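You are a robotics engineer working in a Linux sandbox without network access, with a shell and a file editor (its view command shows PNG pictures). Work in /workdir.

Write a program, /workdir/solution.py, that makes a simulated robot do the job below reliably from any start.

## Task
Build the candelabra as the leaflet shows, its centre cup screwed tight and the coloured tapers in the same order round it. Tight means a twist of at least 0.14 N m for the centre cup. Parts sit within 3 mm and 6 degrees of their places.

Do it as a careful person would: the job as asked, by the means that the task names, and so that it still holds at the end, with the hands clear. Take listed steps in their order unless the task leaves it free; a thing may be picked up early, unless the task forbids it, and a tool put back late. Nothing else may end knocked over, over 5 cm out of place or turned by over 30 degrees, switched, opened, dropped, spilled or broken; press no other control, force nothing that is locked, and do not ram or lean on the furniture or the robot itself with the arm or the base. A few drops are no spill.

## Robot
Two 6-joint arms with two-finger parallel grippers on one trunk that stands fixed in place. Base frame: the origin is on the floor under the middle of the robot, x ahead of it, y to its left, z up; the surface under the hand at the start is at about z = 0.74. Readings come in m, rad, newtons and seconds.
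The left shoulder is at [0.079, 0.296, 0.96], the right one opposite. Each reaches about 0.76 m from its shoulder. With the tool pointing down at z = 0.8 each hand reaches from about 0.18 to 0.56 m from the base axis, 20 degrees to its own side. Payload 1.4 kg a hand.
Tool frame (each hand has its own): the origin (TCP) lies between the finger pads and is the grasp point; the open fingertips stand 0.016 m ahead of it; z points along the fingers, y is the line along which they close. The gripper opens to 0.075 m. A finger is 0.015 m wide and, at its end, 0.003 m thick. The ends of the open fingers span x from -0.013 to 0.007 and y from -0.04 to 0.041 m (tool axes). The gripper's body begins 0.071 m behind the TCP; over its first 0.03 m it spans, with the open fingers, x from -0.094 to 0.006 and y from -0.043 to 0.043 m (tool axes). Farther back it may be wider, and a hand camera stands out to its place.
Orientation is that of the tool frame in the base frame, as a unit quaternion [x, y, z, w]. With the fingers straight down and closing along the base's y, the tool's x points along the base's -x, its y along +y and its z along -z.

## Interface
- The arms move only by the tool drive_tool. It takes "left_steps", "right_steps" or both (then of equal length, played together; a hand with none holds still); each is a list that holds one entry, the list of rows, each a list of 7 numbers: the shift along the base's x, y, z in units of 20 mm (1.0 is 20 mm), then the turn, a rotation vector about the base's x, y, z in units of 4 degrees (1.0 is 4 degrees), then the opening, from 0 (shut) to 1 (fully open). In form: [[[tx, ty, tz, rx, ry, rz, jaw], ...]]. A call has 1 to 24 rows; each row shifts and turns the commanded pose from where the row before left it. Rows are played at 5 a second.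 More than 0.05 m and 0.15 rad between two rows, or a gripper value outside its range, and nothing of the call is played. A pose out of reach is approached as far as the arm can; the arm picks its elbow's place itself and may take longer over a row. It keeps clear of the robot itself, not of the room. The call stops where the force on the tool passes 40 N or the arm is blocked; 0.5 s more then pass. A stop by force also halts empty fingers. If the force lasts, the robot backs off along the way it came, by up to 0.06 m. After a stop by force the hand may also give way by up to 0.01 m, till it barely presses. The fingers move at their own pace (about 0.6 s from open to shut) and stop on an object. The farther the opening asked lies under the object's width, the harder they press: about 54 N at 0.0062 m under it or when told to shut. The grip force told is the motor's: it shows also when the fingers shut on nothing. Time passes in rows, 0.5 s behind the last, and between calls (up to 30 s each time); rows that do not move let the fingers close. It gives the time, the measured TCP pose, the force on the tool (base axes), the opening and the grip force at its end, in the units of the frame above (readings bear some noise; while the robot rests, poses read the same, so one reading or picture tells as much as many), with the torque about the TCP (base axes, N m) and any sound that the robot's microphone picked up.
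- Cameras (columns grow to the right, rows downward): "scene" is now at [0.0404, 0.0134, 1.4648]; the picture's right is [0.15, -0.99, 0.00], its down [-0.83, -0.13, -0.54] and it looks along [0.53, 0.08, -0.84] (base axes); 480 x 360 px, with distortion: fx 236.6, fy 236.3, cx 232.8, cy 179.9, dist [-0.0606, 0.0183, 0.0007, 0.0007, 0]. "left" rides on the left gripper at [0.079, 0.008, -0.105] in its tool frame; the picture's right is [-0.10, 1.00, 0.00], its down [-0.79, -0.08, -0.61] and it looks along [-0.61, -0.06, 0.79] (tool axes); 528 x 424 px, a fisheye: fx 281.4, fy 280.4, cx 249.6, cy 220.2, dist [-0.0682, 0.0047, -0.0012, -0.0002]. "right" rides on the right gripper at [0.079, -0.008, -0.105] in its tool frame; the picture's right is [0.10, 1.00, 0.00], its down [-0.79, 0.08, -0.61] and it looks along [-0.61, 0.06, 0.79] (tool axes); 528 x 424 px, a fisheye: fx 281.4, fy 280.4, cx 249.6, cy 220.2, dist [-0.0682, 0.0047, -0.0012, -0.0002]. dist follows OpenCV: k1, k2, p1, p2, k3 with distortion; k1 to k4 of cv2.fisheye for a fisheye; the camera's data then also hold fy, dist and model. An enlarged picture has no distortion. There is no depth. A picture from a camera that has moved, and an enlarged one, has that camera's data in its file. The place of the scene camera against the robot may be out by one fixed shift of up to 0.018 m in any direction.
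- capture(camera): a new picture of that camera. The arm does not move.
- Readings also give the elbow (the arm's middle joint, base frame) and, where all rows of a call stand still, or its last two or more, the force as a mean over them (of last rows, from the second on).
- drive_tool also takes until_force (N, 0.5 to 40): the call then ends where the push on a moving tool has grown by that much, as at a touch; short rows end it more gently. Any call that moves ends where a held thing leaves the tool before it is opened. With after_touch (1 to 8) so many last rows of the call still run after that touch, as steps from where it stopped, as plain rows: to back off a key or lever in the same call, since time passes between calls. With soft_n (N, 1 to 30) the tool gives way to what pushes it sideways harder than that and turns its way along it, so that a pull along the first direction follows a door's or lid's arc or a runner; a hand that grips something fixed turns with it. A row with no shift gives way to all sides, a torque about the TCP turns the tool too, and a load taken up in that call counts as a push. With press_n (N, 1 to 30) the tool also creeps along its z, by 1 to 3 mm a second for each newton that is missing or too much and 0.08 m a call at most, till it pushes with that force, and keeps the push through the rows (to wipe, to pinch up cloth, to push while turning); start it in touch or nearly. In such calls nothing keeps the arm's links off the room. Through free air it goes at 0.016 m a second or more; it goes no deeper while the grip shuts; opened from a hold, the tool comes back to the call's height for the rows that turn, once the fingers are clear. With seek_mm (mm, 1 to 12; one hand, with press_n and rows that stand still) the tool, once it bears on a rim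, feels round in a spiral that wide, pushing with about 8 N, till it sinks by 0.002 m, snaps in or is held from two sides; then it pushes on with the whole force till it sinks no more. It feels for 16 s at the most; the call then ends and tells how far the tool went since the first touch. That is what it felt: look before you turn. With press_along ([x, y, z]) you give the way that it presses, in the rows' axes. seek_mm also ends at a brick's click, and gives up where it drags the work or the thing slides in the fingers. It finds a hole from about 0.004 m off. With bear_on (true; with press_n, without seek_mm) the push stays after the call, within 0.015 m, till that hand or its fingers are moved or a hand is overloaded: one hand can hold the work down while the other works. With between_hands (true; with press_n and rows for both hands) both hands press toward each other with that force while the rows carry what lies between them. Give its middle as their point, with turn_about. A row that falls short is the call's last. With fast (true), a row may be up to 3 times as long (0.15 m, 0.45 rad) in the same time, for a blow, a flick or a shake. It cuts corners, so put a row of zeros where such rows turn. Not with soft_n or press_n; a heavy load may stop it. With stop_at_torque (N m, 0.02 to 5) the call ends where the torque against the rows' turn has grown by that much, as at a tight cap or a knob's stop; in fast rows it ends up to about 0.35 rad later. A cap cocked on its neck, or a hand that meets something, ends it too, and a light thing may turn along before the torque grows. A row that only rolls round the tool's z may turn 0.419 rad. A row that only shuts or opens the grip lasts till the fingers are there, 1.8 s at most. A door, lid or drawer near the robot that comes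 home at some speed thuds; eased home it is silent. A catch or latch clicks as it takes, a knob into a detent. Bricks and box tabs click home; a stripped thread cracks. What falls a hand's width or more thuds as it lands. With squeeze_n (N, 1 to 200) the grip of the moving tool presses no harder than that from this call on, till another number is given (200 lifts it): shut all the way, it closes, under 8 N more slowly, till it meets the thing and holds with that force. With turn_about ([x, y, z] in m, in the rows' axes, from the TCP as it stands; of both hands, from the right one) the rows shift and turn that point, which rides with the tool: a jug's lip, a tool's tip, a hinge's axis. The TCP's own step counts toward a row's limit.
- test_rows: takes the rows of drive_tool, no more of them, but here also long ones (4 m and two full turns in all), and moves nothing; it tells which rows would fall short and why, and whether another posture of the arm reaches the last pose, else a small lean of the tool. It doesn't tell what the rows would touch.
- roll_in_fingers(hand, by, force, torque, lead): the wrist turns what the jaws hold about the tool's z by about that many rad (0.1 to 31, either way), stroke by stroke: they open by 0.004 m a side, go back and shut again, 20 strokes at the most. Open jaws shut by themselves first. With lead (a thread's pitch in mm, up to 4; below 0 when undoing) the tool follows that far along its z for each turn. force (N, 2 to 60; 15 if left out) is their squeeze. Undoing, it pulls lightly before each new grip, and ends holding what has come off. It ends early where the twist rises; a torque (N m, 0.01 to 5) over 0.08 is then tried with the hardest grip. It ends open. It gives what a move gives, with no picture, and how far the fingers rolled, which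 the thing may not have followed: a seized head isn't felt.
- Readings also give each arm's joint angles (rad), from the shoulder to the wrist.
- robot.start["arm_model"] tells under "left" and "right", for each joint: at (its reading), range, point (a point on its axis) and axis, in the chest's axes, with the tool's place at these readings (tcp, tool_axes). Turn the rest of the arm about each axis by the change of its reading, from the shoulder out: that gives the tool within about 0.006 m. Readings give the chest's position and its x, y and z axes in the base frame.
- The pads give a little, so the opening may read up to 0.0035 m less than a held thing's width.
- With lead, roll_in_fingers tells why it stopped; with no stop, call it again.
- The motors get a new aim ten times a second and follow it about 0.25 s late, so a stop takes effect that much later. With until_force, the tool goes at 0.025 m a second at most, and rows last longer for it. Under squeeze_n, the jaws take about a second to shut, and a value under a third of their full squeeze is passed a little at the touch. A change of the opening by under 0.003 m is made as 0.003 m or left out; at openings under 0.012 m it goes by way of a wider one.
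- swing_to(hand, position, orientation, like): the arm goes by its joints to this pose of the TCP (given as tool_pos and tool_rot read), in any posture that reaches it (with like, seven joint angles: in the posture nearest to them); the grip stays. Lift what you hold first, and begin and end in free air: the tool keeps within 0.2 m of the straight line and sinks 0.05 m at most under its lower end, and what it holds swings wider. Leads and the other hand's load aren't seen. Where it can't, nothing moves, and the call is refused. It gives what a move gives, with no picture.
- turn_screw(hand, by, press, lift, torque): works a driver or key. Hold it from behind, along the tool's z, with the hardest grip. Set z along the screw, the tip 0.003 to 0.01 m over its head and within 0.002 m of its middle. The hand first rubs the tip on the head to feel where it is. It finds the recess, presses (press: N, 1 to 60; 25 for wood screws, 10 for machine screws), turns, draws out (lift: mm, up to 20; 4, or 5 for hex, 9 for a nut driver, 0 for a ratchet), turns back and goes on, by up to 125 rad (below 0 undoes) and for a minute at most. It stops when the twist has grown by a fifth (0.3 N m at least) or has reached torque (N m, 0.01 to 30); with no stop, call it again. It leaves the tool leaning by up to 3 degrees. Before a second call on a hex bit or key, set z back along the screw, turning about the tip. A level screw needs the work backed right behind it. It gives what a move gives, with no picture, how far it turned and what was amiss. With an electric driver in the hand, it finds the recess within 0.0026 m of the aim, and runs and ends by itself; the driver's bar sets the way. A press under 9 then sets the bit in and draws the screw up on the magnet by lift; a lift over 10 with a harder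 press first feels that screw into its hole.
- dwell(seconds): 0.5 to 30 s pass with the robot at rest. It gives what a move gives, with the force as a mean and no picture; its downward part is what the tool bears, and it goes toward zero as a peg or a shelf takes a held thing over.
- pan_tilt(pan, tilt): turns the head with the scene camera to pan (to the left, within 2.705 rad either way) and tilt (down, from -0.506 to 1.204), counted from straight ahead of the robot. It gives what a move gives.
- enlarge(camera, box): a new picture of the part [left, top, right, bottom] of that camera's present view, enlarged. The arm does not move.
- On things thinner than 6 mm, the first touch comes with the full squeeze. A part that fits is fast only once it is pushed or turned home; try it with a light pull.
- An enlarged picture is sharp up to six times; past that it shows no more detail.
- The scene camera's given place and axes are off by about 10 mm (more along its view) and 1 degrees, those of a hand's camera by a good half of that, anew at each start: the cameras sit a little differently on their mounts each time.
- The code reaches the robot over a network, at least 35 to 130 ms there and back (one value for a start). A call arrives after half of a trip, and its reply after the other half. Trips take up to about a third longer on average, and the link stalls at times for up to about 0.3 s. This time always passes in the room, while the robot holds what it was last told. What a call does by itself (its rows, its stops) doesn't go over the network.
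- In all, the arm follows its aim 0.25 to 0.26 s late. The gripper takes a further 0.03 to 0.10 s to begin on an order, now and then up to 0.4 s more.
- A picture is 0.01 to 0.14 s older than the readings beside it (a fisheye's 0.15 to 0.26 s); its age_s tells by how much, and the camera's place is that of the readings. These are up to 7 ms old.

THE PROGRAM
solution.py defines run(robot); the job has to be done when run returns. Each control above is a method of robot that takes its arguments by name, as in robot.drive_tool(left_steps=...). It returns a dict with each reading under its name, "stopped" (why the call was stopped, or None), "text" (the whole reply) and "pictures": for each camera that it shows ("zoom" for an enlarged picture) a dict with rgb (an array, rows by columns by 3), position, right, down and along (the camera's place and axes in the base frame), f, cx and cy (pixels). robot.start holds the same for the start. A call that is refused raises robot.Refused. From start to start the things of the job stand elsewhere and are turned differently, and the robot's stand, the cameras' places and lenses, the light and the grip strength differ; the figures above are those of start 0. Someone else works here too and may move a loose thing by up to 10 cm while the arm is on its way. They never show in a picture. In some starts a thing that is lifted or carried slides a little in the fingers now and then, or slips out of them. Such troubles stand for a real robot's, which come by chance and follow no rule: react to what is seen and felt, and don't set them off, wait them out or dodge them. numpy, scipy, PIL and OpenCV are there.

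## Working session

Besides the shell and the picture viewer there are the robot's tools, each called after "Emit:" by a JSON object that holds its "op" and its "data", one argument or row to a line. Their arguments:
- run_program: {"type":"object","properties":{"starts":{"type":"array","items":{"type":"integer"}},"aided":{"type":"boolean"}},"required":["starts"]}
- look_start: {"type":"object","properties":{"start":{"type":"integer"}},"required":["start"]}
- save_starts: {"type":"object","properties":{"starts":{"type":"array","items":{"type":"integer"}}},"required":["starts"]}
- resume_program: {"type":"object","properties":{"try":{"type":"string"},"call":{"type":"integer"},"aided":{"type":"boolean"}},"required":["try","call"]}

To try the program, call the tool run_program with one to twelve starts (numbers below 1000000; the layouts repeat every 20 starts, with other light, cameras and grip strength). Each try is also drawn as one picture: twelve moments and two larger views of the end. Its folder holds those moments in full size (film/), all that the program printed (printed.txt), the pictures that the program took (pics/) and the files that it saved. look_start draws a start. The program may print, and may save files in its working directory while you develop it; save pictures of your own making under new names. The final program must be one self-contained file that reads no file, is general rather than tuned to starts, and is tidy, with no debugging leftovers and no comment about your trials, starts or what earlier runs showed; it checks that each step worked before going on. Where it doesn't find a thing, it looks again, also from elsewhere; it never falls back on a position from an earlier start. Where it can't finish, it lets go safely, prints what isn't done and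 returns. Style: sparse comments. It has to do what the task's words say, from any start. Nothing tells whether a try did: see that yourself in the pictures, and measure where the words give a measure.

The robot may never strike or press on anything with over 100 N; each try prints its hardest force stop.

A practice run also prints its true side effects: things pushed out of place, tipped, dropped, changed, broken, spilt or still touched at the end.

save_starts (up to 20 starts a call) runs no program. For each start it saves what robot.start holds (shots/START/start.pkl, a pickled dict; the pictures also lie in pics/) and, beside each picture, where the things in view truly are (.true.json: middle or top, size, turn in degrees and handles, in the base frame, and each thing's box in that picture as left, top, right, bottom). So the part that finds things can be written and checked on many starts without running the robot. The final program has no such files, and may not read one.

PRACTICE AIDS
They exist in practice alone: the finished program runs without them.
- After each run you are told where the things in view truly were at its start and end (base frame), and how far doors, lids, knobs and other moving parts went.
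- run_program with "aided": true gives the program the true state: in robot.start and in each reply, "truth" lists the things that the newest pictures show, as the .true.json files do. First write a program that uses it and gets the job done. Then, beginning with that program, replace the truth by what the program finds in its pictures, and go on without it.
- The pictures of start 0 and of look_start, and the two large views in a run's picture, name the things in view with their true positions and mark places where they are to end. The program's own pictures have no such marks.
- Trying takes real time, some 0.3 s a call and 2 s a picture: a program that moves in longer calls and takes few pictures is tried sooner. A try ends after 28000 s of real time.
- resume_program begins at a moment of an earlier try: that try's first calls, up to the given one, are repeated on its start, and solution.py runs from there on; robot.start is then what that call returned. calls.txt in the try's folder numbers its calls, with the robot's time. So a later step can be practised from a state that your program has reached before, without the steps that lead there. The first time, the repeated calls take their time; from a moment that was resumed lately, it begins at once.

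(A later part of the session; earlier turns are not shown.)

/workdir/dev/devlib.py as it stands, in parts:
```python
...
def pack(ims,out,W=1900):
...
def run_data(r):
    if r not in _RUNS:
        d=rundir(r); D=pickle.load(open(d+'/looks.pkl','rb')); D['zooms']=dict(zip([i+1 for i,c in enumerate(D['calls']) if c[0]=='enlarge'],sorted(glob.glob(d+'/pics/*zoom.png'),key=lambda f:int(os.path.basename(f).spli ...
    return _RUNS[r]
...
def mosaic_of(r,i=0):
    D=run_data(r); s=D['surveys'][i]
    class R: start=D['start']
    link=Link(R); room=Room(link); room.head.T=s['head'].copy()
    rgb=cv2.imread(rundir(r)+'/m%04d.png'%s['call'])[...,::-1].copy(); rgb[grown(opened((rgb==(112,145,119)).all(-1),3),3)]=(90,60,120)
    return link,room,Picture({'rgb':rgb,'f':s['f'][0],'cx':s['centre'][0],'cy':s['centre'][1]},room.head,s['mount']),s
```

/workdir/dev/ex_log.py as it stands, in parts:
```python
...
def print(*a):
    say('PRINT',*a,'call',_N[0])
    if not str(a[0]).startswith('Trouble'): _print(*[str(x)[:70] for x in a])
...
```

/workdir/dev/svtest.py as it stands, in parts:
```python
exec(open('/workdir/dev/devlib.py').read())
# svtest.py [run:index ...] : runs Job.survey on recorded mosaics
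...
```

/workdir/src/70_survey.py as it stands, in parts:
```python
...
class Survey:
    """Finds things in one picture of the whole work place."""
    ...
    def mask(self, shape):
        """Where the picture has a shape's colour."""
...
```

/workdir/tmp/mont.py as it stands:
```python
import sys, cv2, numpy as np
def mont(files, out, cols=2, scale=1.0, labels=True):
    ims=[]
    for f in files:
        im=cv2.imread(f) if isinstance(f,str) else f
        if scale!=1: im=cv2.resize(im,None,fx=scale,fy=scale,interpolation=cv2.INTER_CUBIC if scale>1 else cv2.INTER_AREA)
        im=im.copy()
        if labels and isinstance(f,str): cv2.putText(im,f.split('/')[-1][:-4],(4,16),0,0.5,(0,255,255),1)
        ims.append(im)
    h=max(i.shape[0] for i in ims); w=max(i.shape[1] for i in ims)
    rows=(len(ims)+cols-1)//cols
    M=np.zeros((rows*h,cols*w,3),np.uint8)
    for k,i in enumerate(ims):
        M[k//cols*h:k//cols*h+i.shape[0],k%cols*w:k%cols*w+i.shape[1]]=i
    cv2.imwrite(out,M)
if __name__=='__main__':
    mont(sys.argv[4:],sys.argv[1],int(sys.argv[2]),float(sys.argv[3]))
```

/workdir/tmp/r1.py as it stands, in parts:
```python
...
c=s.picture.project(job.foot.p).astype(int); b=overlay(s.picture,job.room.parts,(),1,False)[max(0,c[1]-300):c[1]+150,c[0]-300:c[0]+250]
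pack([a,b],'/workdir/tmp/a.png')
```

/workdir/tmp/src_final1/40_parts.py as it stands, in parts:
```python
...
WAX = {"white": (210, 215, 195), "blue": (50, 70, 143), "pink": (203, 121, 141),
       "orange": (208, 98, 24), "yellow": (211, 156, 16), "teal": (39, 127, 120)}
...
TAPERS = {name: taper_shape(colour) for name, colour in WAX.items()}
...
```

```bash
cd /workdir; cat src/80_plan.py; sed -n 1,200p dev/devlib.py | cut -c1-220; cat dev/ex_log.py | cut -c1-200
```

```text
# ---------------------------------------------------------------- choosing holds and ways

PAD = np.array([-0.5, 0, 10]) * MM
SPINS = np.array([pose(rot(a * DEG * UP)) for a in range(0, 360, 15)])


class Kind:
    """How a sort of part is held and put in; holds are hand poses round the z of a frame on it, by lean and spin."""

    def __init__(self, shape, frame, heights, leans, width, opening, squeeze, entry=0.0, tip=0.0, rest=0.0):
        self.axis, self.tip, self.rest = frame[:3, 2], tip * MM * UP, rest * MM
        self.width, self.opening, self.squeeze, self.entry = width * MM, opening * MM, squeeze, entry * MM
        self.round, self.skin = shape is not ARM, skin(shape.pieces, 9 * MM)
        self.fingers = gripper_skin(opening)
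        turns = [(z, tool_axes(0, lean * DEG)) for z in heights for lean in leans]
        rows = np.array([pose(R, z * MM * UP - R @ PAD) for z, R in turns])
        self.holds = frame @ SPINS @ rows[:, None]
        self.merit = np.ones(self.holds.shape[:2]) * (0.8 + 0.2 * np.cos(np.arccos(-rows[:, 2:3, 2]) - 0.4) ** 2)

    def fits(self, width):
        return -5 * MM < width - self.width < 2.5 * MM


def raised(z, x=0.0, pitch=0.0):
    return pose(rot(pitch * DEG * EY), np.array([x, 0, z]) * MM)


ARM_KIND = Kind(ARM, raised(ARM_CUP_TOP, ARM_LENGTH), [-9.2], range(-40, 101, 10), 27.5, 46, 200, TENON, -TENON)
# Held across, an arm swivels between the pads when it is pressed in.
ARM_KIND.merit *= 0.55 + 0.45 * abs(ARM_KIND.holds[..., 0, 1])
CUP_KIND = Kind(CENTRE_CUP, raised(CENTRE_CUP_TOP), [-9.2], range(-45, 106, 15), 27.5, 48, 200, 10, rest=THREAD)
DISH_KIND = Kind(DISH, raised(0), [10.5], range(-30, 61, 15), 55, 73, 25, CUP_WALL)
TAPER_KIND = Kind(TAPERS["white"], raised(0), [55, 75], range(-30, 106, 15), 20, 42, 25, CUP_DEPTH)
FOOT_KIND = Kind(FOOT, raised(0), [76], range(0, 61, 15), 64.2, 75, 200)
KINDS = {"arm": ARM_KIND, "centre cup": CUP_KIND, "dish": DISH_KIND, "foot": FOOT_KIND, **dict.fromkeys(WAX, TAPER_KIND)}


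def either_way(least, most, step):
    """Leans with the hand's camera on either side."""
    return [side * lean for lean in range(least, most + 1, step) for side in (1, -1)]


LYING_TAPER_KIND = Kind(TAPERS["white"], raised(0), [15, 55, 90], either_way(45, 135, 15), 20, 31, 25)
LYING_TAPER_KIND.holds = backed(LYING_TAPER_KIND.holds, 2 * MM)
# Holds that only serve to lay a part down better: by a flange, a rod or a knurl, or a dish from its underside.
MAKESHIFTS = {ARM: [Kind(ARM, raised(ARM_CUP_TOP - CUP_WALL, ARM_LENGTH), [-1.8], range(-130, 131, 10), 36.8, 54, 200),
                    Kind(ARM, raised(-0.8, 44, 106.5), [0, 13], either_way(60, 120, 10), 7, 20, 200)],
              CENTRE_CUP: [Kind(CENTRE_CUP, raised(CENTRE_CUP_TOP - CUP_WALL), [-1.8], either_way(15, 120, 15), 36.8, 52, 200),
                           Kind(CENTRE_CUP, raised(0), [4.1], either_way(45, 165, 15), 52, 66, 200)],
              UPTURNED: [Kind(UPTURNED, raised(DISH_HEIGHT, 0, 180), [9], leans, 55, 73, 25)
                         for leans in ([45], range(-45, 31, 15))],
              **dict.fromkeys(TAPERS.values(), [LYING_TAPER_KIND])}


class Place:
    """Where a part belongs, on the part of another place."""

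    def __init__(self, name, base=None, seat=None):
        self.name, self.base, self.seat, self.part = name, base, seat, None

    @property
    def on(self):
        return self.base.part

    @property
    def T(self):
        return self.on.T @ self.seat


class Planner:
    """Rates holds by reach and by clearance, from 0 (not possible) to 1, and finds ways between them."""

    STANDOFF, RISE, HOVER = 70 * MM, 35 * MM, 25 * MM

    def __init__(self, room, hands):
        self.room, self.hands, self.random, self.spoilt = room, hands, np.random.default_rng(0), []

    @contextlib.contextmanager
    def attempt(self, T):
        """Hand poses in which a step has failed are avoided later."""
        self.spoilt.append(T)
        yield
        self.spoilt.pop()

    def obstacles(self, *but):
        room = self.room
        return [b for b in room.parts + room.boards + room.fixtures + [room.trunk] if b not in but]

    def gaps(self, hand, postures, groups, but, most):
        """Gaps to things and to the ground, also for the wrist's motors, which don't turn with the last two joints."""
        wrists, bodies = hand.place(np.where(np.arange(6) < 4, postures, Chain.REST)), self.obstacles(but)
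        return np.minimum(self.room.gaps(hand.place(postures), groups, bodies, most), self.room.gaps(wrists, WRIST, bodies, most))

    def ease(self, hand, kind, stages, part):
        P, stages = stages[0], np.stack(stages, -3)
        postures, room = hand.solve(stages)
        score = np.clip((room.min(-1) - 0.03) / 0.3, 0, 1) ** 0.5
        for T in self.spoilt:
            alike = (P[..., :3, :3] * T[:3, :3]).sum((-1, -2)) > 1 + 2 * math.cos(20 * DEG)
            score[alike & (np.linalg.norm(P[..., :3, 3] - T[:3, 3], axis=-1) < 20 * MM)] *= 0.3
        good = score > 0
        if good.any():
            things, ground = self.gaps(hand, postures[good], kind.fingers, part, 16 * MM)
            gap = np.minimum(things, 4 * ground + 2 * MM).reshape(-1, stages.shape[-3]).min(1)
            score[good] *= np.clip((gap - 2.5 * MM) / (13.5 * MM), 0, 1) ** 0.7
        return score

    def to_take(self, hand, part, kind=None):
        kind = kind or KINDS[part.name]
        P = part.T @ kind.holds
        stages = [P, backed(P, self.STANDOFF / 2), backed(P, self.STANDOFF), shifted(P, self.RISE * UP)]
        return self.ease(hand, kind, stages, part)

    def to_put(self, hand, part, T, holds, kind=None):
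        kind = kind or KINDS[part.name]
        P = T @ holds
        stages = [P, shifted(P, (kind.entry + self.HOVER) * UP), backed(P, self.STANDOFF / 2), backed(P, self.STANDOFF * 0.8)]
        return self.ease(hand, kind, stages, part)

    def in_view(self, hand, kind, holds):
        """How well the camera of a hand sees the leading end of what it holds, for each hold."""
        around = np.array([(0, 0, 0), (0, 0, -8), (0, 0, 20), (-12, 0, 0), (-25, 0, 0), (0, 15, 0), (0, -15, 0)]) * MM
        ends = kind.tip + around * (not kind.round)
        points = (np.linalg.inv(holds) @ np.c_[ends, np.ones(len(ends))].T)[..., :3, :].swapaxes(-1, -2)
        pixels = hand.view.to_pixels(apply(inv(hand.view.mount), points))
        rays = (points - hand.view.mount[:3, 3]).reshape(-1, 3)
        hidden = gripper_shape(round(kind.width / MM)).depth(hand.view.mount[:3, 3], unit(rays)) < np.linalg.norm(rays, axis=1)
        clear = ~hidden.reshape(pixels.shape[:-1]) * (0.5 * hand.view.holds(pixels, 25) + 0.5 * hand.view.holds(pixels, 60))
        steep = unit((holds @ hand.view.mount)[..., :3, 3] - kind.tip)[..., 2]
        return clear[..., 0] * clear.mean(-1) ** 3 * np.clip((steep - 0.05) / 0.35, 0.3 if kind.round else 0.05, 1)

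    def moves(self, hand, parts, places):
        """For each part and place: the best score and its hold."""
        kind = KINDS[parts[0].name]
        merit = kind.merit * self.in_view(hand, kind, kind.holds)
        takes = [self.to_take(hand, part) for part in parts]
        puts = [self.to_put(hand, parts[0], place.T, kind.holds) * merit for place in places]
        scores, holds = np.zeros((len(parts), len(places))), {}
        for (i, take), (j, put) in itertools.product(enumerate(takes), enumerate(puts)):
            if places[j].name == parts[i].name:
                both = take * (put.max(1, keepdims=True) if kind.round else put)
                best = np.unravel_index(both.argmax(), both.shape)
                scores[i, j], holds[i, j] = both[best], kind.holds[best]
        return scores, holds

    def free_poses(self, hand, part, holds):
        """Random poses in which a part could be let go near a hand, over level ground and clear of other things."""
        rests = [(R, 0) for R in attitudes(part.shape, (-90, -60, 60, 90))]
        if part.shape is UPTURNED:
            # Held on edge and tipped a little farther, it falls over onto its underside.
            rests += [(rot(77 * DEG * EY), 19 * MM)]
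        if part.shape is not ARM:
            # A round part is rolled so that the hand stays above it.
            rests = [(R @ rot((bearing(R[2]) - bearing(-hold[:3, 2])) * UP), fall) for R, fall in rests for hold in holds]
        for _ in range(1200):
            R, fall = rests[self.random.integers(len(rests))]
            R = rot(self.random.uniform(0, 2 * math.pi) * UP) @ R
            spot = hand.chain.base + self.random.uniform(0.24, 0.54) * heading(self.random.uniform(-1.1, 1.1))
            T = pose(R, spot - R @ part.shape.middle)
            points = apply(T, part.shape.hull)
            ground = np.r_[self.room.ground(points, 8 * MM), self.room.ground(points, -8 * MM)]
            T = shifted(T, (ground.max() + fall - points[:, 2].min()) * UP)
            if np.ptp(ground) < MM and self.room.inside(spot) > part.shape.radius + 0.04 + 2 * fall:
                if self.room.gaps(T, [KINDS[part.name].skin], self.obstacles(part), 0.05)[0][0] > 15 * MM + fall:
                    yield T

    def new_rest(self, hand, part, kind, holds, merits, places):
        """Where to lay a part down so that it can be taken better: the score, the hold and the pose."""
        rated = [(merits * self.to_put(hand, part, T, holds, kind), T) for T in self.free_poses(hand, part, holds)]
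        options = [(scores.max(), holds[scores.argmax()], T) for scores, T in rated if scores.max() > 0.1]
        # Near the robot's midline the other hand reaches it too.
        options = options[:30] + sorted(options[30:], key=lambda option: abs(option[2][1, 3]))[:20]
        if options and places:
            laid = [Body(part.name, part.shape, T) for _, _, T in options]
            before, part.T = part.T, shifted(part.T, UP)
            onward = np.max([self.moves(other, laid, places)[0] for other in self.hands], (0, 2))
            part.T = before
            options = [(score * (after + 0.01), hold, T) for (score, hold, T), after in zip(options, onward)]
        return max(options, key=lambda option: option[0], default=(0, None, None))

    def stroke(self, hand, cup):
        """The longest clockwise turn that a hand can give the cup: its angle and its first hold."""
        P = cup.T @ CUP_KIND.holds[3:6]
        good = self.ease(hand, CUP_KIND, [P, backed(P, 22 * MM)], cup) > 0.3
        runs = np.cumprod([np.roll(good, i, 1) for i in range(len(SPINS) - 4)], 0).sum(0)
        best = np.unravel_index((runs * np.array([[1], [0.9], [0.8]])).argmax(), runs.shape)
        return (runs[best] - 1) * 2 * math.pi / len(SPINS), CUP_KIND.holds[3:6][best]

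    def lookout(self, hand, point):
        """A pose from which a hand's camera looks down on a point, past its fingers; None if there is none."""
        mount = hand.view.mount
        turns = np.array([tool_axes(yaw, lean) for yaw, lean in self.random.uniform((-3.1, -0.7), (3.1, 0.5), (150, 2))])
        rays = turns @ unit(mount[:3, 2] - 0.4 * mount[:3, 1])
        poses = np.array([pose(R, point - 0.33 * ray - R @ mount[:3, 3]) for R, ray in zip(turns, rays)])
        q, room = hand.solve(poses)
        scores = -rays[:, 2] * (room > 0.1) * (self.clearance(hand, q)[0] > 30 * MM)
        return poses[scores.argmax()] if scores.max() > 0.5 else None

    def clearance(self, hand, postures):
        groups = gripper_skin(round(max(hand.width / MM, 75 * hand.jaw)))
        if hand.held:
            groups = groups + [apply(hand.held.seat, KINDS[hand.held.name].skin)]
        return self.gaps(hand, postures, groups, hand.held, 35 * MM).min(0), hand.place(postures)[:, :3, 3]

    def detour(self, hand, ends):
        """A random posture somewhere above the way between two postures."""
        T = hand.place(ends[0] + np.clip(self.random.uniform(-0.6, 1.6), 0, 1) * (ends[1] - ends[0]))
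        up, pull = self.random.uniform((0, -0.03), (0.2, 0.14))
        q = hand.solve(shifted(T, up * UP + pull * unit((hand.chain.base - T[:3, 3]) * (1, 1, 0))))[0]
        q += self.random.integers(2) * up * self.random.normal(0, (0.3, 0.6, 0.6, 2, 1.5, 1))
        q = np.clip(q, hand.chain.low + 0.1, hand.chain.high - 0.1)
        return q if hand.chain.solve(hand.chain.place(q))[1] > 0.05 else self.detour(hand, ends)

    def route(self, hand, goal):
        """Postures that lead a hand to a pose, keeping well clear of things except near both ends."""
        last, room = hand.solve(goal)
        if room < -0.02:
            raise Failed(f"the {hand.side} hand can't reach there")
        ends = np.array([hand.q, last])
        end_gaps, end_points = self.clearance(hand, ends)

        def free_share(a, b):
            count = int(abs(b - a).max() / 0.025) + 1
            for first in range(0, count, 12):
                steps = np.arange(first, min(first + 12, count))
                gaps, points = self.clearance(hand, a + (b - a) * (steps[:, None] + 1) / count)
                away = np.linalg.norm(points[:, None] - end_points, axis=2)
                blocked = gaps < np.minimum((end_gaps - 2 * MM + 0.25 * care * away).min(1), (12 + 20 * care) * MM)
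                if blocked.any():
                    return steps[blocked][0] / count
            return 1

        def grow(tree, q):
            path = min(tree, key=lambda path: norm((path[-1] - q) * (1, 1, 1, 0.7, 0.7, 0.3)))
            share = free_share(path[-1], q)
            if share:
                tree.append(path + [q if share == 1 else path[-1] + 0.7 * share * (q - path[-1])])
            return share == 1

        trees = [[ends[0]]], [[ends[1]]]
        for i, care in enumerate(np.linspace(1, 0.3, 300) ** 2):
            if i:
                grow(trees[i % 2], self.detour(hand, ends))
            if grow(trees[1 - i % 2], trees[i % 2][-1][-1]):
                path = trees[0][-1] + trees[1][-1][-2::-1]
                path = np.vstack([np.linspace(a, b, 2, endpoint=False) for a, b in zip(path, path[1:])] + [last])
                kept = [0]
                while kept[-1] < len(path) - 1:
                    beyond = range(len(path) - 1, kept[-1] + 1, -1)
                    kept.append(next((k for k in beyond if free_share(path[kept[-1]], path[k]) == 1), kept[-1] + 1))
                return path[kept[1:]]
        raise Failed(f"no way was found for the {hand.side} hand")
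import glob, pickle, time, sys, os
os.environ['OPENBLAS_NUM_THREADS']='1'
for _f in sorted(glob.glob('/workdir/src/*.py')):
    exec(compile(open(_f).read(), _f, 'exec'))
sys.path.insert(0,'/workdir/tmp')
from mont import mont
np.set_printoptions(precision=4, suppress=True, linewidth=170)
def zooms(run):
    L=pickle.load(open(glob.glob(f'/workdir/runs/{run}*/log.pkl')[0],'rb')); out=[]; last={}
    for n,k,r,t in L:
        last={**last,**{a:b for a,b in r.items() if a!='pictures'}}
        if 'zoom' in r['pictures']: out.append((k['camera'],r['pictures']['zoom'],last))
    return L[0][2],out
def stated(d):
    c=Body('cam',None,Picture.stated_pose(d)); return Picture(d,c,np.eye(4))
def overlay(pic, bodies, hiding=(), scale=2, crop=True, pad=14):
    im=cv2.resize(pic.rgb[...,::-1],None,fx=scale,fy=scale,interpolation=cv2.INTER_CUBIC); allp=[]
    for b in bodies:
        if not in_sight(pic,b): continue
        e=Edges(pic,b,[o for o in list(bodies)+list(hiding) if in_sight(pic,o)],900)
        if not len(e.local): continue
        px,_,_=e.view(); allp.append(px)
        for p,s,k in zip(px,e.side,e.kind):
            q=((p+0.5)*scale-0.5)*16
            cv2.circle(im,(int(q[0]),int(q[1])),14,(255,0,255) if s else (255,255,0) if k==HOLE else (255,40,0),-1,cv2.LINE_AA,4)
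    if crop and allp:
        a=np.vstack(allp); lo=np.maximum(a.min(0)-pad,0)*scale; hi=(a.max(0)+pad)*scale
        im=im[int(lo[1]):int(hi[1]),int(lo[0]):int(hi[0])]
    return im
def pack(ims,out,W=1900):
    rows=[[]]; 
    for im in ims:
        im=im[:,:W]
        if rows[-1] and sum(i.shape[1] for i in rows[-1])+im.shape[1]>W: rows.append([])
        rows[-1].append(im)
    w=max(sum(i.shape[1] for i in r) for r in rows)
    M=np.zeros((sum(max(i.shape[0] for i in r) for r in rows),w,3),np.uint8); y=0
    for r in rows:
        x=0
        for i in r: M[y:y+i.shape[0],x:x+i.shape[1]]=i; x+=i.shape[1]
        y+=max(i.shape[0] for i in r)
    cv2.imwrite(out,M)
import json
def truth(k): return json.load(open(glob.glob(f'/workdir/shots/{k%20}/pics/*scene.true.json')[0]))['things']
def survey_data(k):
    d=pickle.load(open(f'/workdir/runs/007_start{k}/survey.pkl','rb'))
    class R: start=d['start']
    link=Link(R); room=Room(link); m=d['mosaic']; room.head.T=m['T'].copy(); room.stated=m['T'].copy()
    m={**m,'rgb':np.clip(m['rgb']*colour_gain(d['whole'][0]),0,255).astype(np.uint8)}
    return d,link,room,Picture(m,room.head,np.eye(4))
K12=[2,3,4,5,8,9,10,13,14,16,17,19]
def surveyed(k):
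    f=f'/workdir/tmp/sv{k}.pkl'
    d,link,room,pic=survey_data(k)
    s=Survey(room,pic); s.boards(); card=s.leaflet(); s.candelabra(Body('foot',FOOT,np.eye(4)),[]); s.racked_arms(); s.stood_tapers()
    s.hunt('arm','centre cup'); s.hunt('dish')
    room.parts=s.found; room.fixtures=[card]+s.clutter()
    return link,room,[Hand(link,x) for x in HANDS]
def rundir(r): return sorted(glob.glob(f'/workdir/runs/{r}*'),key=len)[0]
def load_pic(f):
    j=json.load(open(f[:-4]+'.json')); j=j.get('camera_data',j); return {**j,'rgb':cv2.imread(f)[...,::-1].copy()}
_LAST=[None]; _grade=Fit.grade
def _g(self): _grade(self); _LAST[0]=self
Fit.grade=_g
_RUNS={}
def run_data(r):
    if r not in _RUNS:
        d=rundir(r); D=pickle.load(open(d+'/looks.pkl','rb')); D['zooms']=dict(zip([i+1 for i,c in enumerate(D['calls']) if c[0]=='enlarge'],sorted(glob.glob(d+'/pics/*zoom.png'),key=lambda f:int(os.path.basename(f).spli
    return _RUNS[r]
def shape_of(n,i): return (RACK,TRAY)[i] if n=='board' else TAPERS[n] if n in WAX else FOOT if n=="foot" else {'arm':ARM,'centre cup':CENTRE_CUP,'dish':DISH}[n]
def rebuild(r,call):
    D=run_data(r); rec=[x for x in D['looks'] if x['call']==call][0]
    class R: start=D['start']
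    link=Link(R); room=Room(link); h=Hand(link,rec['side'])
    B=[Body(n,shape_of(n,i),T.copy(),db,None,None if seat is None else seat.copy()) for i,(n,T,db,on,seat) in enumerate(rec['state'])]
    for b,s in zip(B,rec['state']):
        b.on=None if s[3] in (None,-2) else (B+[h.body])[s[3]]
        if b.on is h.body: h.held=b
    room.boards,room.parts=B[:2],B[2:]; h.joints=lambda:rec['q']; h.q=rec['q']; link.readings[h.side+'_gripper_width']=rec['width']; h.update()
    h.error,h.doubt,h.view.mount,h.body.T=rec['error'].copy(),rec['doubt'].copy(),rec['mount'],rec['T0'].copy()
    if h.held: h.held.T=h.T@h.held.seat
    rgb=np.clip(cv2.imread(D['zooms'][call])[...,::-1]*rec['gain'],0,255).astype(np.uint8)
    h.picture=lambda *a,**k: Picture({**rec['cam'],'rgb':rgb},h.body,h.view.mount)
    if rec.get('above'):
        A=rec['above']; room.head.T=A['head'].copy(); rgb2=np.clip(cv2.imread(D['zooms'][call+1])[...,::-1]*rec['gain2'],0,255).astype(np.uint8)
        room.picture=lambda *a: Picture({'rgb':rgb2,'f':A['f'][0],'cx':A['centre'][0],'cy':A['centre'][1]},room.head,A['mount'])
    elif len(rec['args'][0])>1: rec['args']=(rec['args'][0][:1],{})
    w=Worker(h,room,Planner(room,[h])); w.grip=h.held and KINDS[h.held.name]
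    return w,B[rec['target']],rec
def redo(r,call):
    w,t,rec=rebuild(r,call)
    try: w.look(t,*rec['args'][0],**rec['args'][1])
    except Failed as e: print('LOST',e)
    return _LAST[0],w
def mosaic_of(r,i=0):
    D=run_data(r); s=D['surveys'][i]
    class R: start=D['start']
    link=Link(R); room=Room(link); room.head.T=s['head'].copy()
    rgb=cv2.imread(rundir(r)+'/m%04d.png'%s['call'])[...,::-1].copy(); rgb[grown(opened((rgb==(112,145,119)).all(-1),3),3)]=(90,60,120)
    return link,room,Picture({'rgb':rgb,'f':s['f'][0],'cx':s['centre'][0],'cy':s['centre'][1]},room.head,s['mount']),s
import pickle, time, traceback, os
_LOG=open('log.txt','w'); _N=[0]; _POSES=[]; _CALLS=[]; _SENDS=[]; _T0=time.time()
def say(*a): _LOG.write(' '.join(str(x) for x in a)+chr(10)); _LOG.flush()
def _f(v,n=1): return '['+' '.join('%.*f'%(n,x) for x in np.ravel(v))+']'
_call=Link.call
def _logged_call(self,name,**k):
    _N[0]+=1
    r=_call(self,name,**k); _CALLS.append((name,k,{**r,'pictures':{c:{a:b for a,b in d.items() if a!='rgb'} for c,d in r.get('pictures',{}).items()}}))
    if name not in ('enlarge',):
        side='right' if 'right_steps' in k or k.get('hand')=='right' else 'left'
        say('   #%d %s t=%.1f %s n=%s F=%s w=%.1f %s'%(_N[0],name,r.get('t',0),side[0],len(k.get(side+'_steps',[[]])[0]),_f(r.get(side+'_contact_force',[])),1e3*r.get(side+'_gripper_width',0),r.get('s
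    return r
Link.call=_logged_call
def _draw(fit,name):
    ims=[]
    for pic in fit.pictures:
        im=np.ascontiguousarray(pic.rgb[...,::-1]).copy()
        for e in fit.edges:
            if e.picture is pic:
                for p,w in zip(e.view()[0],e.linear(1.0)[1]):
                    cv2.circle(im,(int(p[0]*16),int(p[1]*16)),10,(255,0,255) if w>.5 else (255,60,0),-1,cv2.LINE_AA,4)
        cv2.putText(im,name,(4,16),0,.5,(0,0,255),1); ims.append(im)
    H=max(i.shape[0] for i in ims); cv2.imwrite('o%s.jpg'%name.split()[0],np.hstack([np.pad(i,((0,H-i.shape[0]),(0,0),(0,0))) for i in ims]),[1,88])
_look=Worker.look; _grade=Fit.grade; _LAST=[None]
def _g(self): _grade(self); _LAST[0]=self
Fit.grade=_g
_restore=Fit.restore
def _logged_look(self,target,*a,**k):
    h=self.hand; T0=h.T.copy(); rel0=inv(h.T)@target.T; seat0=h.held.seat.copy() if h.held else None; t=time.process_time()
    state=[(b.name,b.T.copy(),b.doubt,None if not b.on else (self.room.boards+self.room.parts+[h.body]).index(b.on) if b.on in self.room.boards+self.room.parts+[h.body] else -2,None if b.seat is None 
    rec=dict(state=state,side=h.side,q=h.q.copy(),error=h.error.copy(),doubt=h.doubt.copy(),mount=h.view.mount,width=h.width,target=(self.room.boards+self.room.parts).index(target),args=(a,k),call=_N[
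    ok=False
    try:
        r=_look(self,target,*a,**k); ok=True; return r
    finally:
        fit=_LAST[0]; d=between(rel0,inv(h.T)@target.T); rec.update(ok=ok,T=h.T.copy()); _POSES.append(rec)
        rec['cam']=_CALLS[rec['call']-1][2]['pictures'].get('zoom',{}); rec['gain']=h.link.gains[h.side]; rec['gain2']=h.link.gains['scene']; rec['above']=_POSES2.get(_N[0])
        s='LOOK #%d %s %s moved %s %s'%(rec['call'],'ok' if ok else 'LOST',target.name,_f(d[:3]/MM),_f(d[3:]/DEG))
        if h.held: d=between(seat0,h.held.seat); s+=' held %s %s'%(_f(d[:3]/MM),_f(d[3:]/DEG))
        say(s,' '.join('%s%.2f/%d'%(b.name[:2],b.match,fit.sought[b]) for b in fit.shown[:5]),'%.1fs'%(time.process_time()-t))
        if not ok or len(_POSES)%3==0: _draw(fit,'%04d %s'%(rec['call'],target.name))
Worker.look=_logged_look
def _wrap(cls,name,show=None):
    f=getattr(cls,name)
    def g(self,*a,**k):
        if not show: say('>>',name,*[getattr(x,'name','') for x in a],'call',_N[0])
        r=f(self,*a,**k)
        if show: say('  ',name,show(self,r,*a))
        return r
    setattr(cls,name,g)
for _n in ('take','mount','slide_foot','screw','lay_down'): _wrap(Worker,_n)
_wrap(Worker,'mount',lambda s,r,p:'RESULT %s %s %s'%(p.name,'ok' if p.part else 'CROOKED',_f(between(p.part.on.T@p.part.seat,p.part.T)/np.repeat([MM,DEG],3)) if p.part else ''))
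_wrap(Worker,'twist',lambda s,r,foot,a,*k:'%.0f z %.2f yaw %.1f tq %.2f'%(a/DEG,(s.hand.held.p[2]-foot.p[2])/MM,bearing(foot.T[:3,0])/DEG,s.hand.reading('torque')[2]))
_wrap(Job,'next_move',lambda s,r,*a:'none' if not r else '%s %s at %s tilt %.0f lean %.0f -> %s'%(r[0].hand.side,r[1].name,_f(r[1].p,3),tilt_of(r[1].T)/DEG,180-tilt_of(r[2])/DEG,_f(r[3].T[:3,3],3)))
_mosaic=Room.mosaic; _MOS=[]
def _m(self,*a):
    p=_mosaic(self,*a); _MOS.append(p); cv2.imwrite('m%04d.png'%_N[0],p.rgb[...,::-1]); _SURVEYS.append(dict(call=_N[0],f=p.f,centre=p.centre,mount=p.mount,head=self.head.T.copy(),parts=[(b.name,b.T.c
Room.mosaic=_m; _SURVEYS=[]
_survey=Job.survey
def _s(self,g):
    t=time.process_time(); _survey(self,g); pic=_MOS[-1]; fit=Fit([pic],self.room.parts,[],self.room.boards); fit.trace()
    for e in fit.edges: e.search(3)
    _draw(fit,'%04d survey'%_N[0]); _SURVEYS[-1]['found']=[(b.name,b.T.copy(),b.on and b.on.name) for b in self.room.parts]
    say('SURVEY call %d found %d members %d foot %s %.0f  %.0fs'%(_N[0],len(self.room.parts),len(self.members()),_f(self.foot.p,3),bearing(self.foot.T[:3,0])/DEG,time.process_time()-t),[p.name for p i
Job.survey=_s
_print=print
def print(*a):
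    say('PRINT',*a,'call',_N[0])
    if not str(a[0]).startswith('Trouble'): _print(*[str(x)[:70] for x in a])
def _off(self,r,place,spin,*a):
    part=self.hand.held; g=place.T@spin; tip=KINDS[part.name].tip
    return 'to %.1f: %s %s'%(np.ravel(a[0])[-1]/MM,_f((apply(inv(g),part.point(tip))-tip)/MM),_f(log_rot(g[:3,:3].T@part.T[:3,:3])/DEG))+(' R' if len(a)>2 and a[2] else ' C' if len(a)>2 else '')
_wrap(Worker,'lower',_off); _wrap(Worker,'wiggle',_off)
_above=Worker.from_above
def _ab(self,fit,pic,wanted):
    h=self.hand; rel=lambda:apply(inv(wanted[0].T),wanted[-1].point(KINDS[wanted[-1].name].tip)); p0=rel(); r=_above(self,fit,pic,wanted)
    _POSES2[_N[0]]=dict(head=self.room.head.T.copy(),mount=pic.mount,f=pic.f,centre=pic.centre)
    say('   above',r is not fit,_f((rel()-p0)/MM),' '.join('%s%.2f/%d'%(e.body.name[:2],e.linear(1.0)[1].mean(),len(e.local)) for e in r.edges if e.picture is pic and e.body in wanted)); return r
Worker.from_above=_ab; _POSES2={}
_wrap(Worker,'scan',lambda s,r,*a:str(r)); _wrap(Hand,'ease_off')
_wrap(Planner,'route',lambda s,r,*a:'%d nodes'%len(r))
_send=Hand.send
def _logged_send(self,aims,*a,**k):
    rec=dict(side=self.side,q0=self.q.copy(),lag0=self.lag.copy(),aims=np.array(aims),call=_N[0]+1,held=self.held and self.held.name); _SENDS.append(rec)
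    try: return _send(self,aims,*a,**k)
    finally: rec.update(q1=self.q.copy())
Hand.send=_logged_send
_run=run
def run(robot):
    try: _run(robot)
    except Exception: say(traceback.format_exc()); _print(traceback.format_exc()[-200:])
    pickle.dump(dict(surveys=_SURVEYS,looks=_POSES,calls=_CALLS,sends=_SENDS,start={k:v for k,v in robot.start.items() if k!='truth'}),open('looks.pkl','wb')); say('real',time.time()-_T0)
```

```bash
cd /workdir; for d in runs/028_start*; do echo $d $(tail -1 $d/calls.txt) pics=$(ls $d/pics | wc -l) mos=$(ls $d/m*.png | wc -l) $(tail -1 $d/log.txt | cut -c1-40) $(stat -c %y $d/log.txt | cut -c12-19) $(du -sm $d | cut -f1); done; ls runs/028_start97 | grep -v '^[om][0-9]'; ls -la --time-style=full-iso runs/028_start97/pics | tail -3; free -m; cat /sys/fs/cgroup/memory.max /sys/fs/cgroup/memory.events /sys/fs/cgroup/memory.peak 2>/dev/null; df -h /workdir | tail -1
```

```text
runs/028_start80 1153 2142.6 s drive_tool pics=1008 mos=21 real 5055.729392528534 16:26:17 199
runs/028_start85 1049 2107.3 s enlarge pics=980 mos=25 real 5271.227321863174 16:28:48 185
runs/028_start88 1073 2000.0 s enlarge pics=1008 mos=21 real 5233.427192926407 16:27:07 185
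runs/028_start89 889 1808.9 s drive_tool pics=854 mos=19 real 4921.6388902664185 16:21:58 153
runs/028_start90 887 1410.0 s drive_tool pics=826 mos=18 route 1 nodes 16:06:28 148
runs/028_start91 1109 2158.2 s drive_tool pics=1020 mos=22 real 5296.161037445068 16:29:12 209
runs/028_start92 971 1507.5 s enlarge pics=934 mos=21 real 4305.472613573074 16:11:43 182
runs/028_start93 1102 2312.8 s drive_tool pics=976 mos=20 real 5152.541069507599 16:26:53 181
runs/028_start94 900 1664.8 s drive_tool pics=824 mos=20 real 4477.989456176758 16:16:56 166
runs/028_start95 754 1159.0 s drive_tool pics=708 mos=16 real 3222.0535292625427 15:55:58 139
runs/028_start96 1118 2150.3 s enlarge pics=1036 mos=26 real 5411.998665571213 16:32:22 206
runs/028_start97 811 1269.2 s enlarge pics=754 mos=16 #810 drive_tool t=1269.2 r n=18 F=[-2 16:01:37 134
calls.txt
film
film.png
log.txt
pics
printed.txt
solution.py
-rw-r--r-- 1 agent agent 211900 1970-01-01 00:00:00.000000000 +0000 861_zoom.png
-rw-r--r-- 1 agent agent    201 1970-01-01 00:00:00.000000000 +0000 863_zoom.json
-rw-r--r-- 1 agent agent 319518 1970-01-01 00:00:00.000000000 +0000 863_zoom.png
               total        used        free      shared  buff/cache   available
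Mem:            3984         406        3014          13         831        3578
Swap:              0           0           0
/dev/vda        252G   14G   69G  17% /
```

```bash
cd /workdir; cat > tmp/v1.py <<'E'
exec(open('/workdir/dev/devlib.py').read())
ims=[]
for d in sorted(glob.glob('/workdir/runs/028_start*')):
    r=d.split('/')[-1]; f=sorted(glob.glob(d+'/m*.png'))
    im=cv2.imread(f[-1]); H,W=im.shape[:2]
    a=im[int(H*.12):int(H*.72),int(W*.45):int(W*.92)].copy(); a=cv2.resize(a,None,fx=.8,fy=.8,interpolation=cv2.INTER_AREA); cv2.putText(a,r[-2:],(3,14),0,.5,(0,0,255),2); ims.append(a)
print(H,W)
pack(ims,'/workdir/tmp/a.png',1950)
E
python3 tmp/v1.py; for d in runs/028_start*; do echo $d $(grep FALL $d/log.txt | cut -d' ' -f2 | tr '\n' ' ') '|' $(grep "Not done" $d/log.txt | cut -c1-90); done
```

```text
585 1353
runs/028_start80 dish white yellow orange teal | PRINT Not done: yellow not in place, orange not in place call 1153
runs/028_start85 dish white blue yellow pink | PRINT Not done: blue not in place, yellow not in place call 1049
runs/028_start88 dish white teal blue pink | PRINT Not done: blue not in place call 1073
runs/028_start89 dish white yellow orange teal | PRINT Not done: teal not in place, yellow not in place call 889
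runs/028_start90 dish white teal blue pink |
runs/028_start91 dish white blue pink teal | PRINT Not done: blue not in place call 1109
runs/028_start92 dish white yellow teal blue | PRINT Not done: yellow not in place, blue not in place call 971
runs/028_start93 dish white teal yellow orange | PRINT Not done: yellow not in place, orange not in place call 1102
runs/028_start94 dish white yellow teal blue | PRINT Not done: blue not in place, teal not in place, yellow not in place call 900
runs/028_start95 dish white | PRINT Not done: white not in place, yellow not in place, orange not in place, pink not in
runs/028_start96 dish white blue pink teal | PRINT Not done: teal not in place, pink not in place, blue not in place call 1118
runs/028_start97 dish white orange pink blue |
```

View /workdir/tmp/a.png

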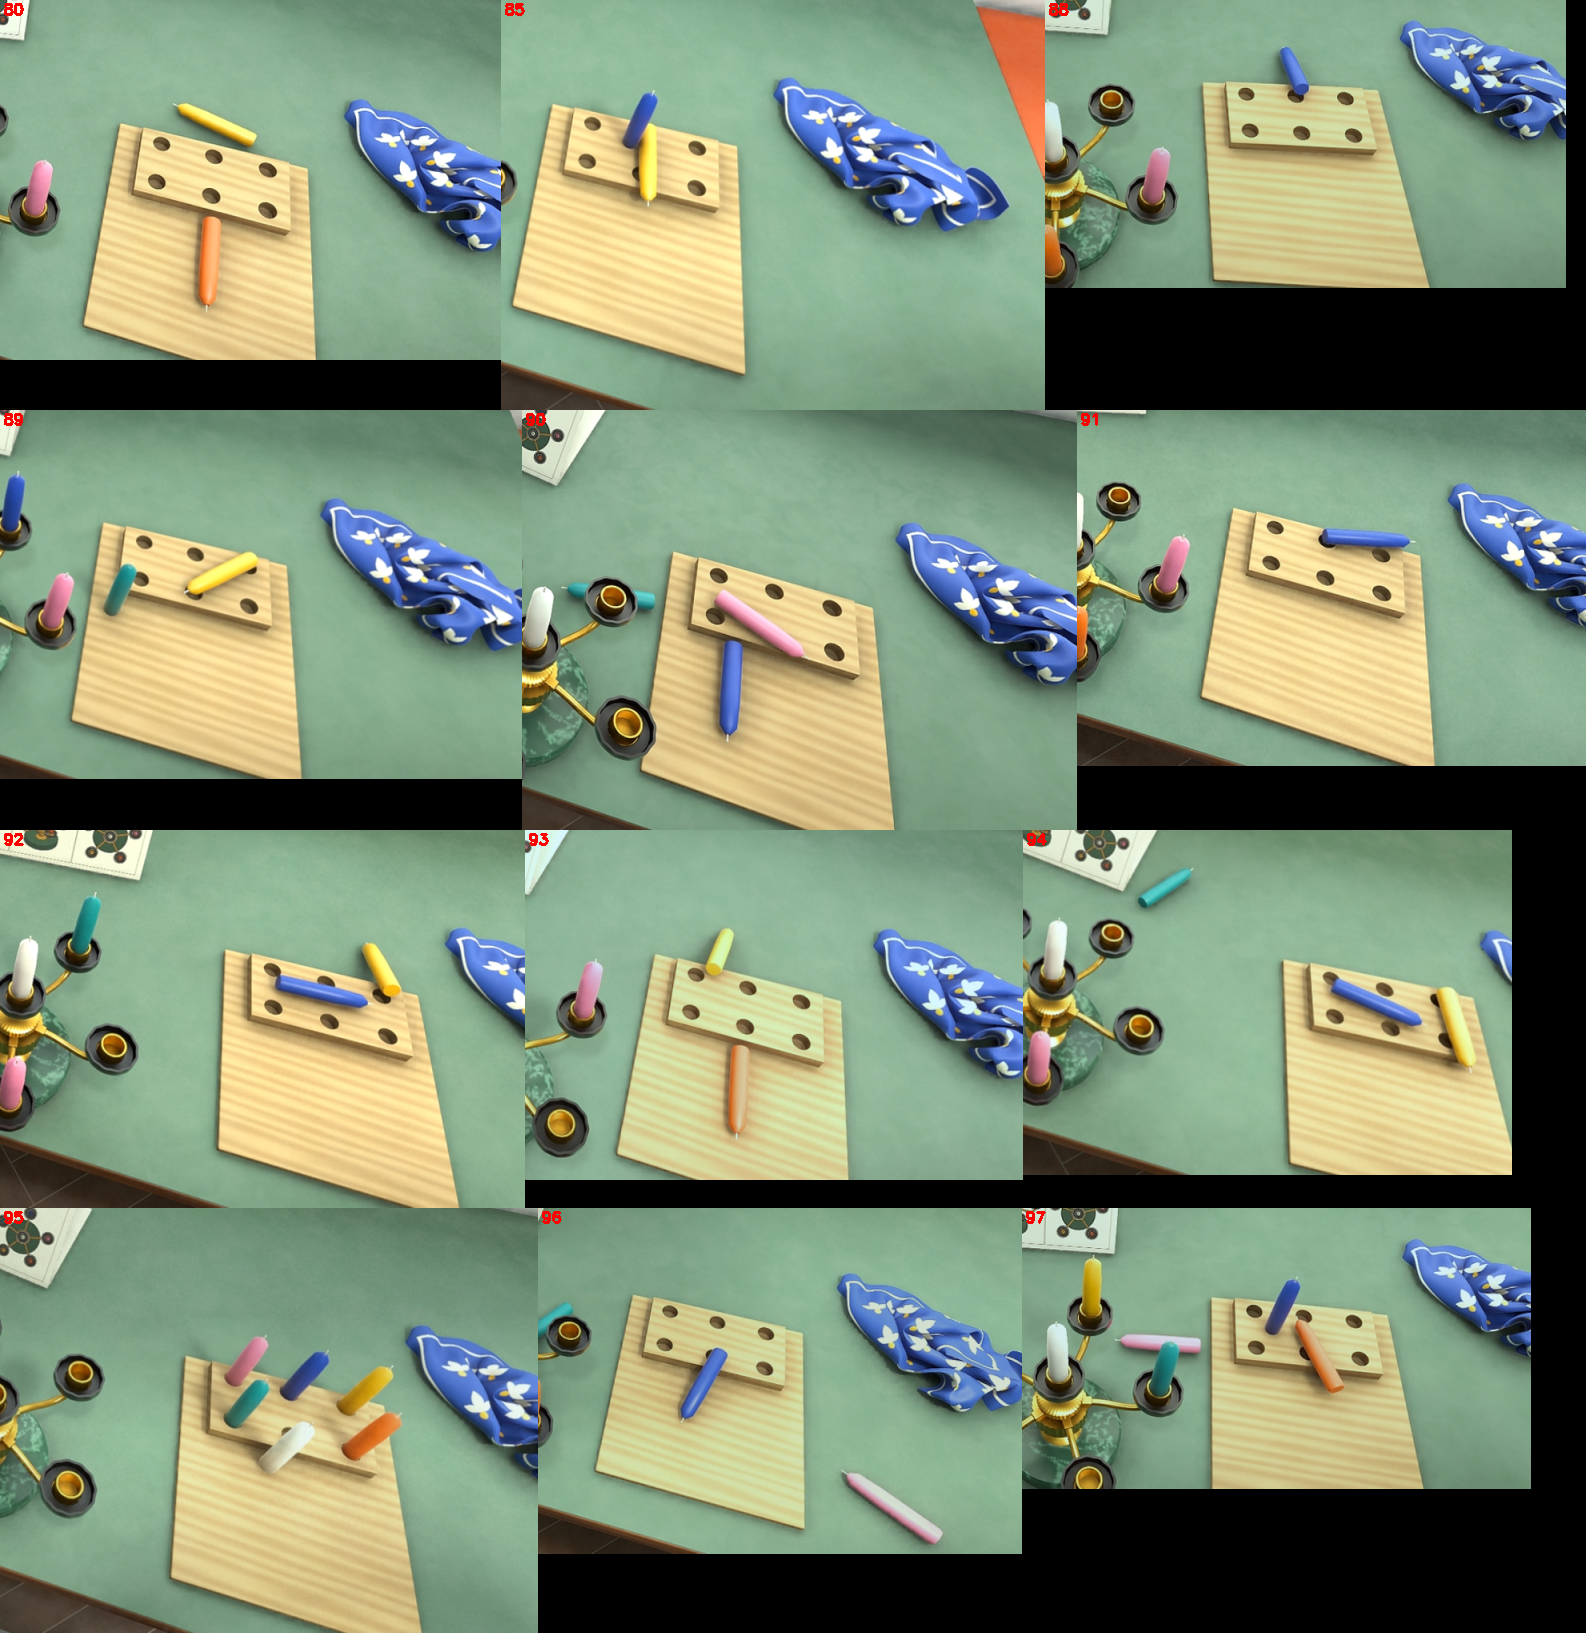

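```bash
cd /workdir; grep -n -A14 "^def wax_tint" src/*.py | cut -d- -f3- | head -30; grep -n -A8 "^def brass_tint\|^def wood_tint\|^def greenish\|^def colour_gain" src/*.py | cut -d- -f3- | head -50; grep -n -A16 "^class Body" src/*.py | cut -d- -f3-; grep -n -A22 "def ransack" src/30_fit.py | cut -d- -f2-; grep -n -A8 "def evidence" src/30_fit.py | cut -d- -f2-
cat > tmp/v2.py <<'E'
exec(open('/workdir/dev/devlib.py').read())
ims=[]
for k in (80,85,89,92,93,94,96,95):
    r='028_start%d'%k; n=len(run_data(r)['surveys']); link,room,pic,s=mosaic_of(r,n-1)
    S=Survey(room,pic); im=pic.rgb[...,::-1].copy(); out=(im*.35).astype(np.uint8)
    for name,c in WAX.items(): out[S.mask(TAPERS[name])]=np.clip(np.array(c[::-1])*1.2,0,255)
    H,W=im.shape[:2]; a=out[int(H*.12):int(H*.72),int(W*.45):int(W*.92)].copy(); a=cv2.resize(a,None,fx=.7,fy=.7,interpolation=cv2.INTER_AREA); cv2.putText(a,r[-2:],(3,14),0,.5,(0,0,255),2); ims.append(a)
pack(ims,'/workdir/tmp/a.png',1900)
E
python3 tmp/v2.py
```

```text
src/30_fit.py:17:def wax_tint(colour):
    wanted = (np.array(colour, np.float32) + 5) / (sum(colour) + 15)

    def tint(rgb):
        share = (rgb + 5) / (rgb.sum(-1, keepdims=True) + 15)
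        return np.clip(1.15 - 5 * np.linalg.norm(share - wanted, axis=-1), 0, 1)
    return tint


def greenish(rgb):
    r, g, b = rgb[..., 0], rgb[..., 1], rgb[..., 2]
    return (g > 1.03 * r) & (g > 1.05 * b) & (r < 1.2 * b)


def colour_gain(rgb):
src/30_fit.py:3:def brass_tint(rgb):
    r, g, b = rgb[..., 0], rgb[..., 1], rgb[..., 2]
    return np.clip(5.0 * ((0.5 * r + 0.5 * np.minimum(g, r) - b) / (r + g + b + 45) - 0.06), 0, 1.3)


def black_tint(rgb):
    high, low = rgb.max(-1), rgb.min(-1)
    return np.clip(1.35 - (high - low) / 28 - np.maximum(high - 170, 0) / 90, 0, 1)


src/30_fit.py:13:def wood_tint(rgb):
    return np.clip(0.4 + 6 * (rgb[..., 0] - rgb[..., 1]) / (rgb.sum(-1) + 45), 0, 1)


def wax_tint(colour):
    wanted = (np.array(colour, np.float32) + 5) / (sum(colour) + 15)

    def tint(rgb):
        share = (rgb + 5) / (rgb.sum(-1, keepdims=True) + 15)

src/30_fit.py:26:def greenish(rgb):
    r, g, b = rgb[..., 0], rgb[..., 1], rgb[..., 2]
    return (g > 1.03 * r) & (g > 1.05 * b) & (r < 1.2 * b)


src/30_fit.py:31:def colour_gain(rgb):
    """What makes the green of the table the same for each camera."""
    green = rgb[greenish(cv2.blur(rgb, (5, 5))) & (rgb[..., 1] > 60)]
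    return np.array([112, 145, 119]) / np.median(green, axis=0) if len(green) > 2000 else np.ones(3)


def darkness(rgb):
    return -0.55 * np.log(rgb.sum(-1) + 60)

src/20_shape.py:151:class Body:
    """A thing with a pose in the base frame; one that sits on another has its seat there."""

    def __init__(self, name, shape, T, doubt=None, on=None, seat=None):
        self.name, self.shape, self.T, self.doubt = name, shape, T, doubt
        self.on, self.seat, self.match = on, seat, 0.0

    @property
    def p(self):
        return self.T[:3, 3]

    def point(self, local):
        return apply(self.T, local)

    def middle(self):
        return self.point(self.shape.middle)

302:    def ransack(self, body, poses, reach, tries=5):
        """Tries a body in many poses, seeks it from those whose outline promises most, and returns the best evidence."""
        picture, promises, results = self.pictures[0], [], []
        steps = np.arange(-int(reach / 2), int(reach / 2) + 1)
        for body.T in poses:
            self.trace(130)
            votes = [e.votes(np.dstack(np.meshgrid(steps, steps))).max() / (len(e.local) + 20) for e in self.edges]
            promises.append(sum(votes))
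        for i in np.argsort(promises)[-tries:]:
            body.T = poses[i]
            results.append((self.seek(picture, [body], reach, 1).evidence(body) - self.strain, body.match, body.T))
        evidence, body.match, body.T = max(results, key=lambda result: result[0])
        return evidence

    def grade(self):
        """Gives each body the share of its edges that were found in place."""
        self.found, self.sought = dict.fromkeys(self.shown, 0.0), dict.fromkeys(self.shown, 0)
        for edges in self.edges:
            self.found[edges.body] += edges.linear(1.0)[1].sum()
            self.sought[edges.body] += len(edges.local)
        for body in self.shown:
            body.match = self.found[body] / (self.sought[body] + 5)
        self.match = sum(self.found.values()) / (sum(self.sought.values()) + 5)
297:    def evidence(self, body):
        """Unlike the share of found edges, this does not grow when a part of the body is taken to be hidden."""
        self.refine((1.5, 1), 2000)
        return self.found[body] - 0.3 * self.sought[body]

    def ransack(self, body, poses, reach, tries=5):
        """Tries a body in many poses, seeks it from those whose outline promises most, and returns the best evidence."""
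        picture, promises, results = self.pictures[0], [], []
        steps = np.arange(-int(reach / 2), int(reach / 2) + 1)
```

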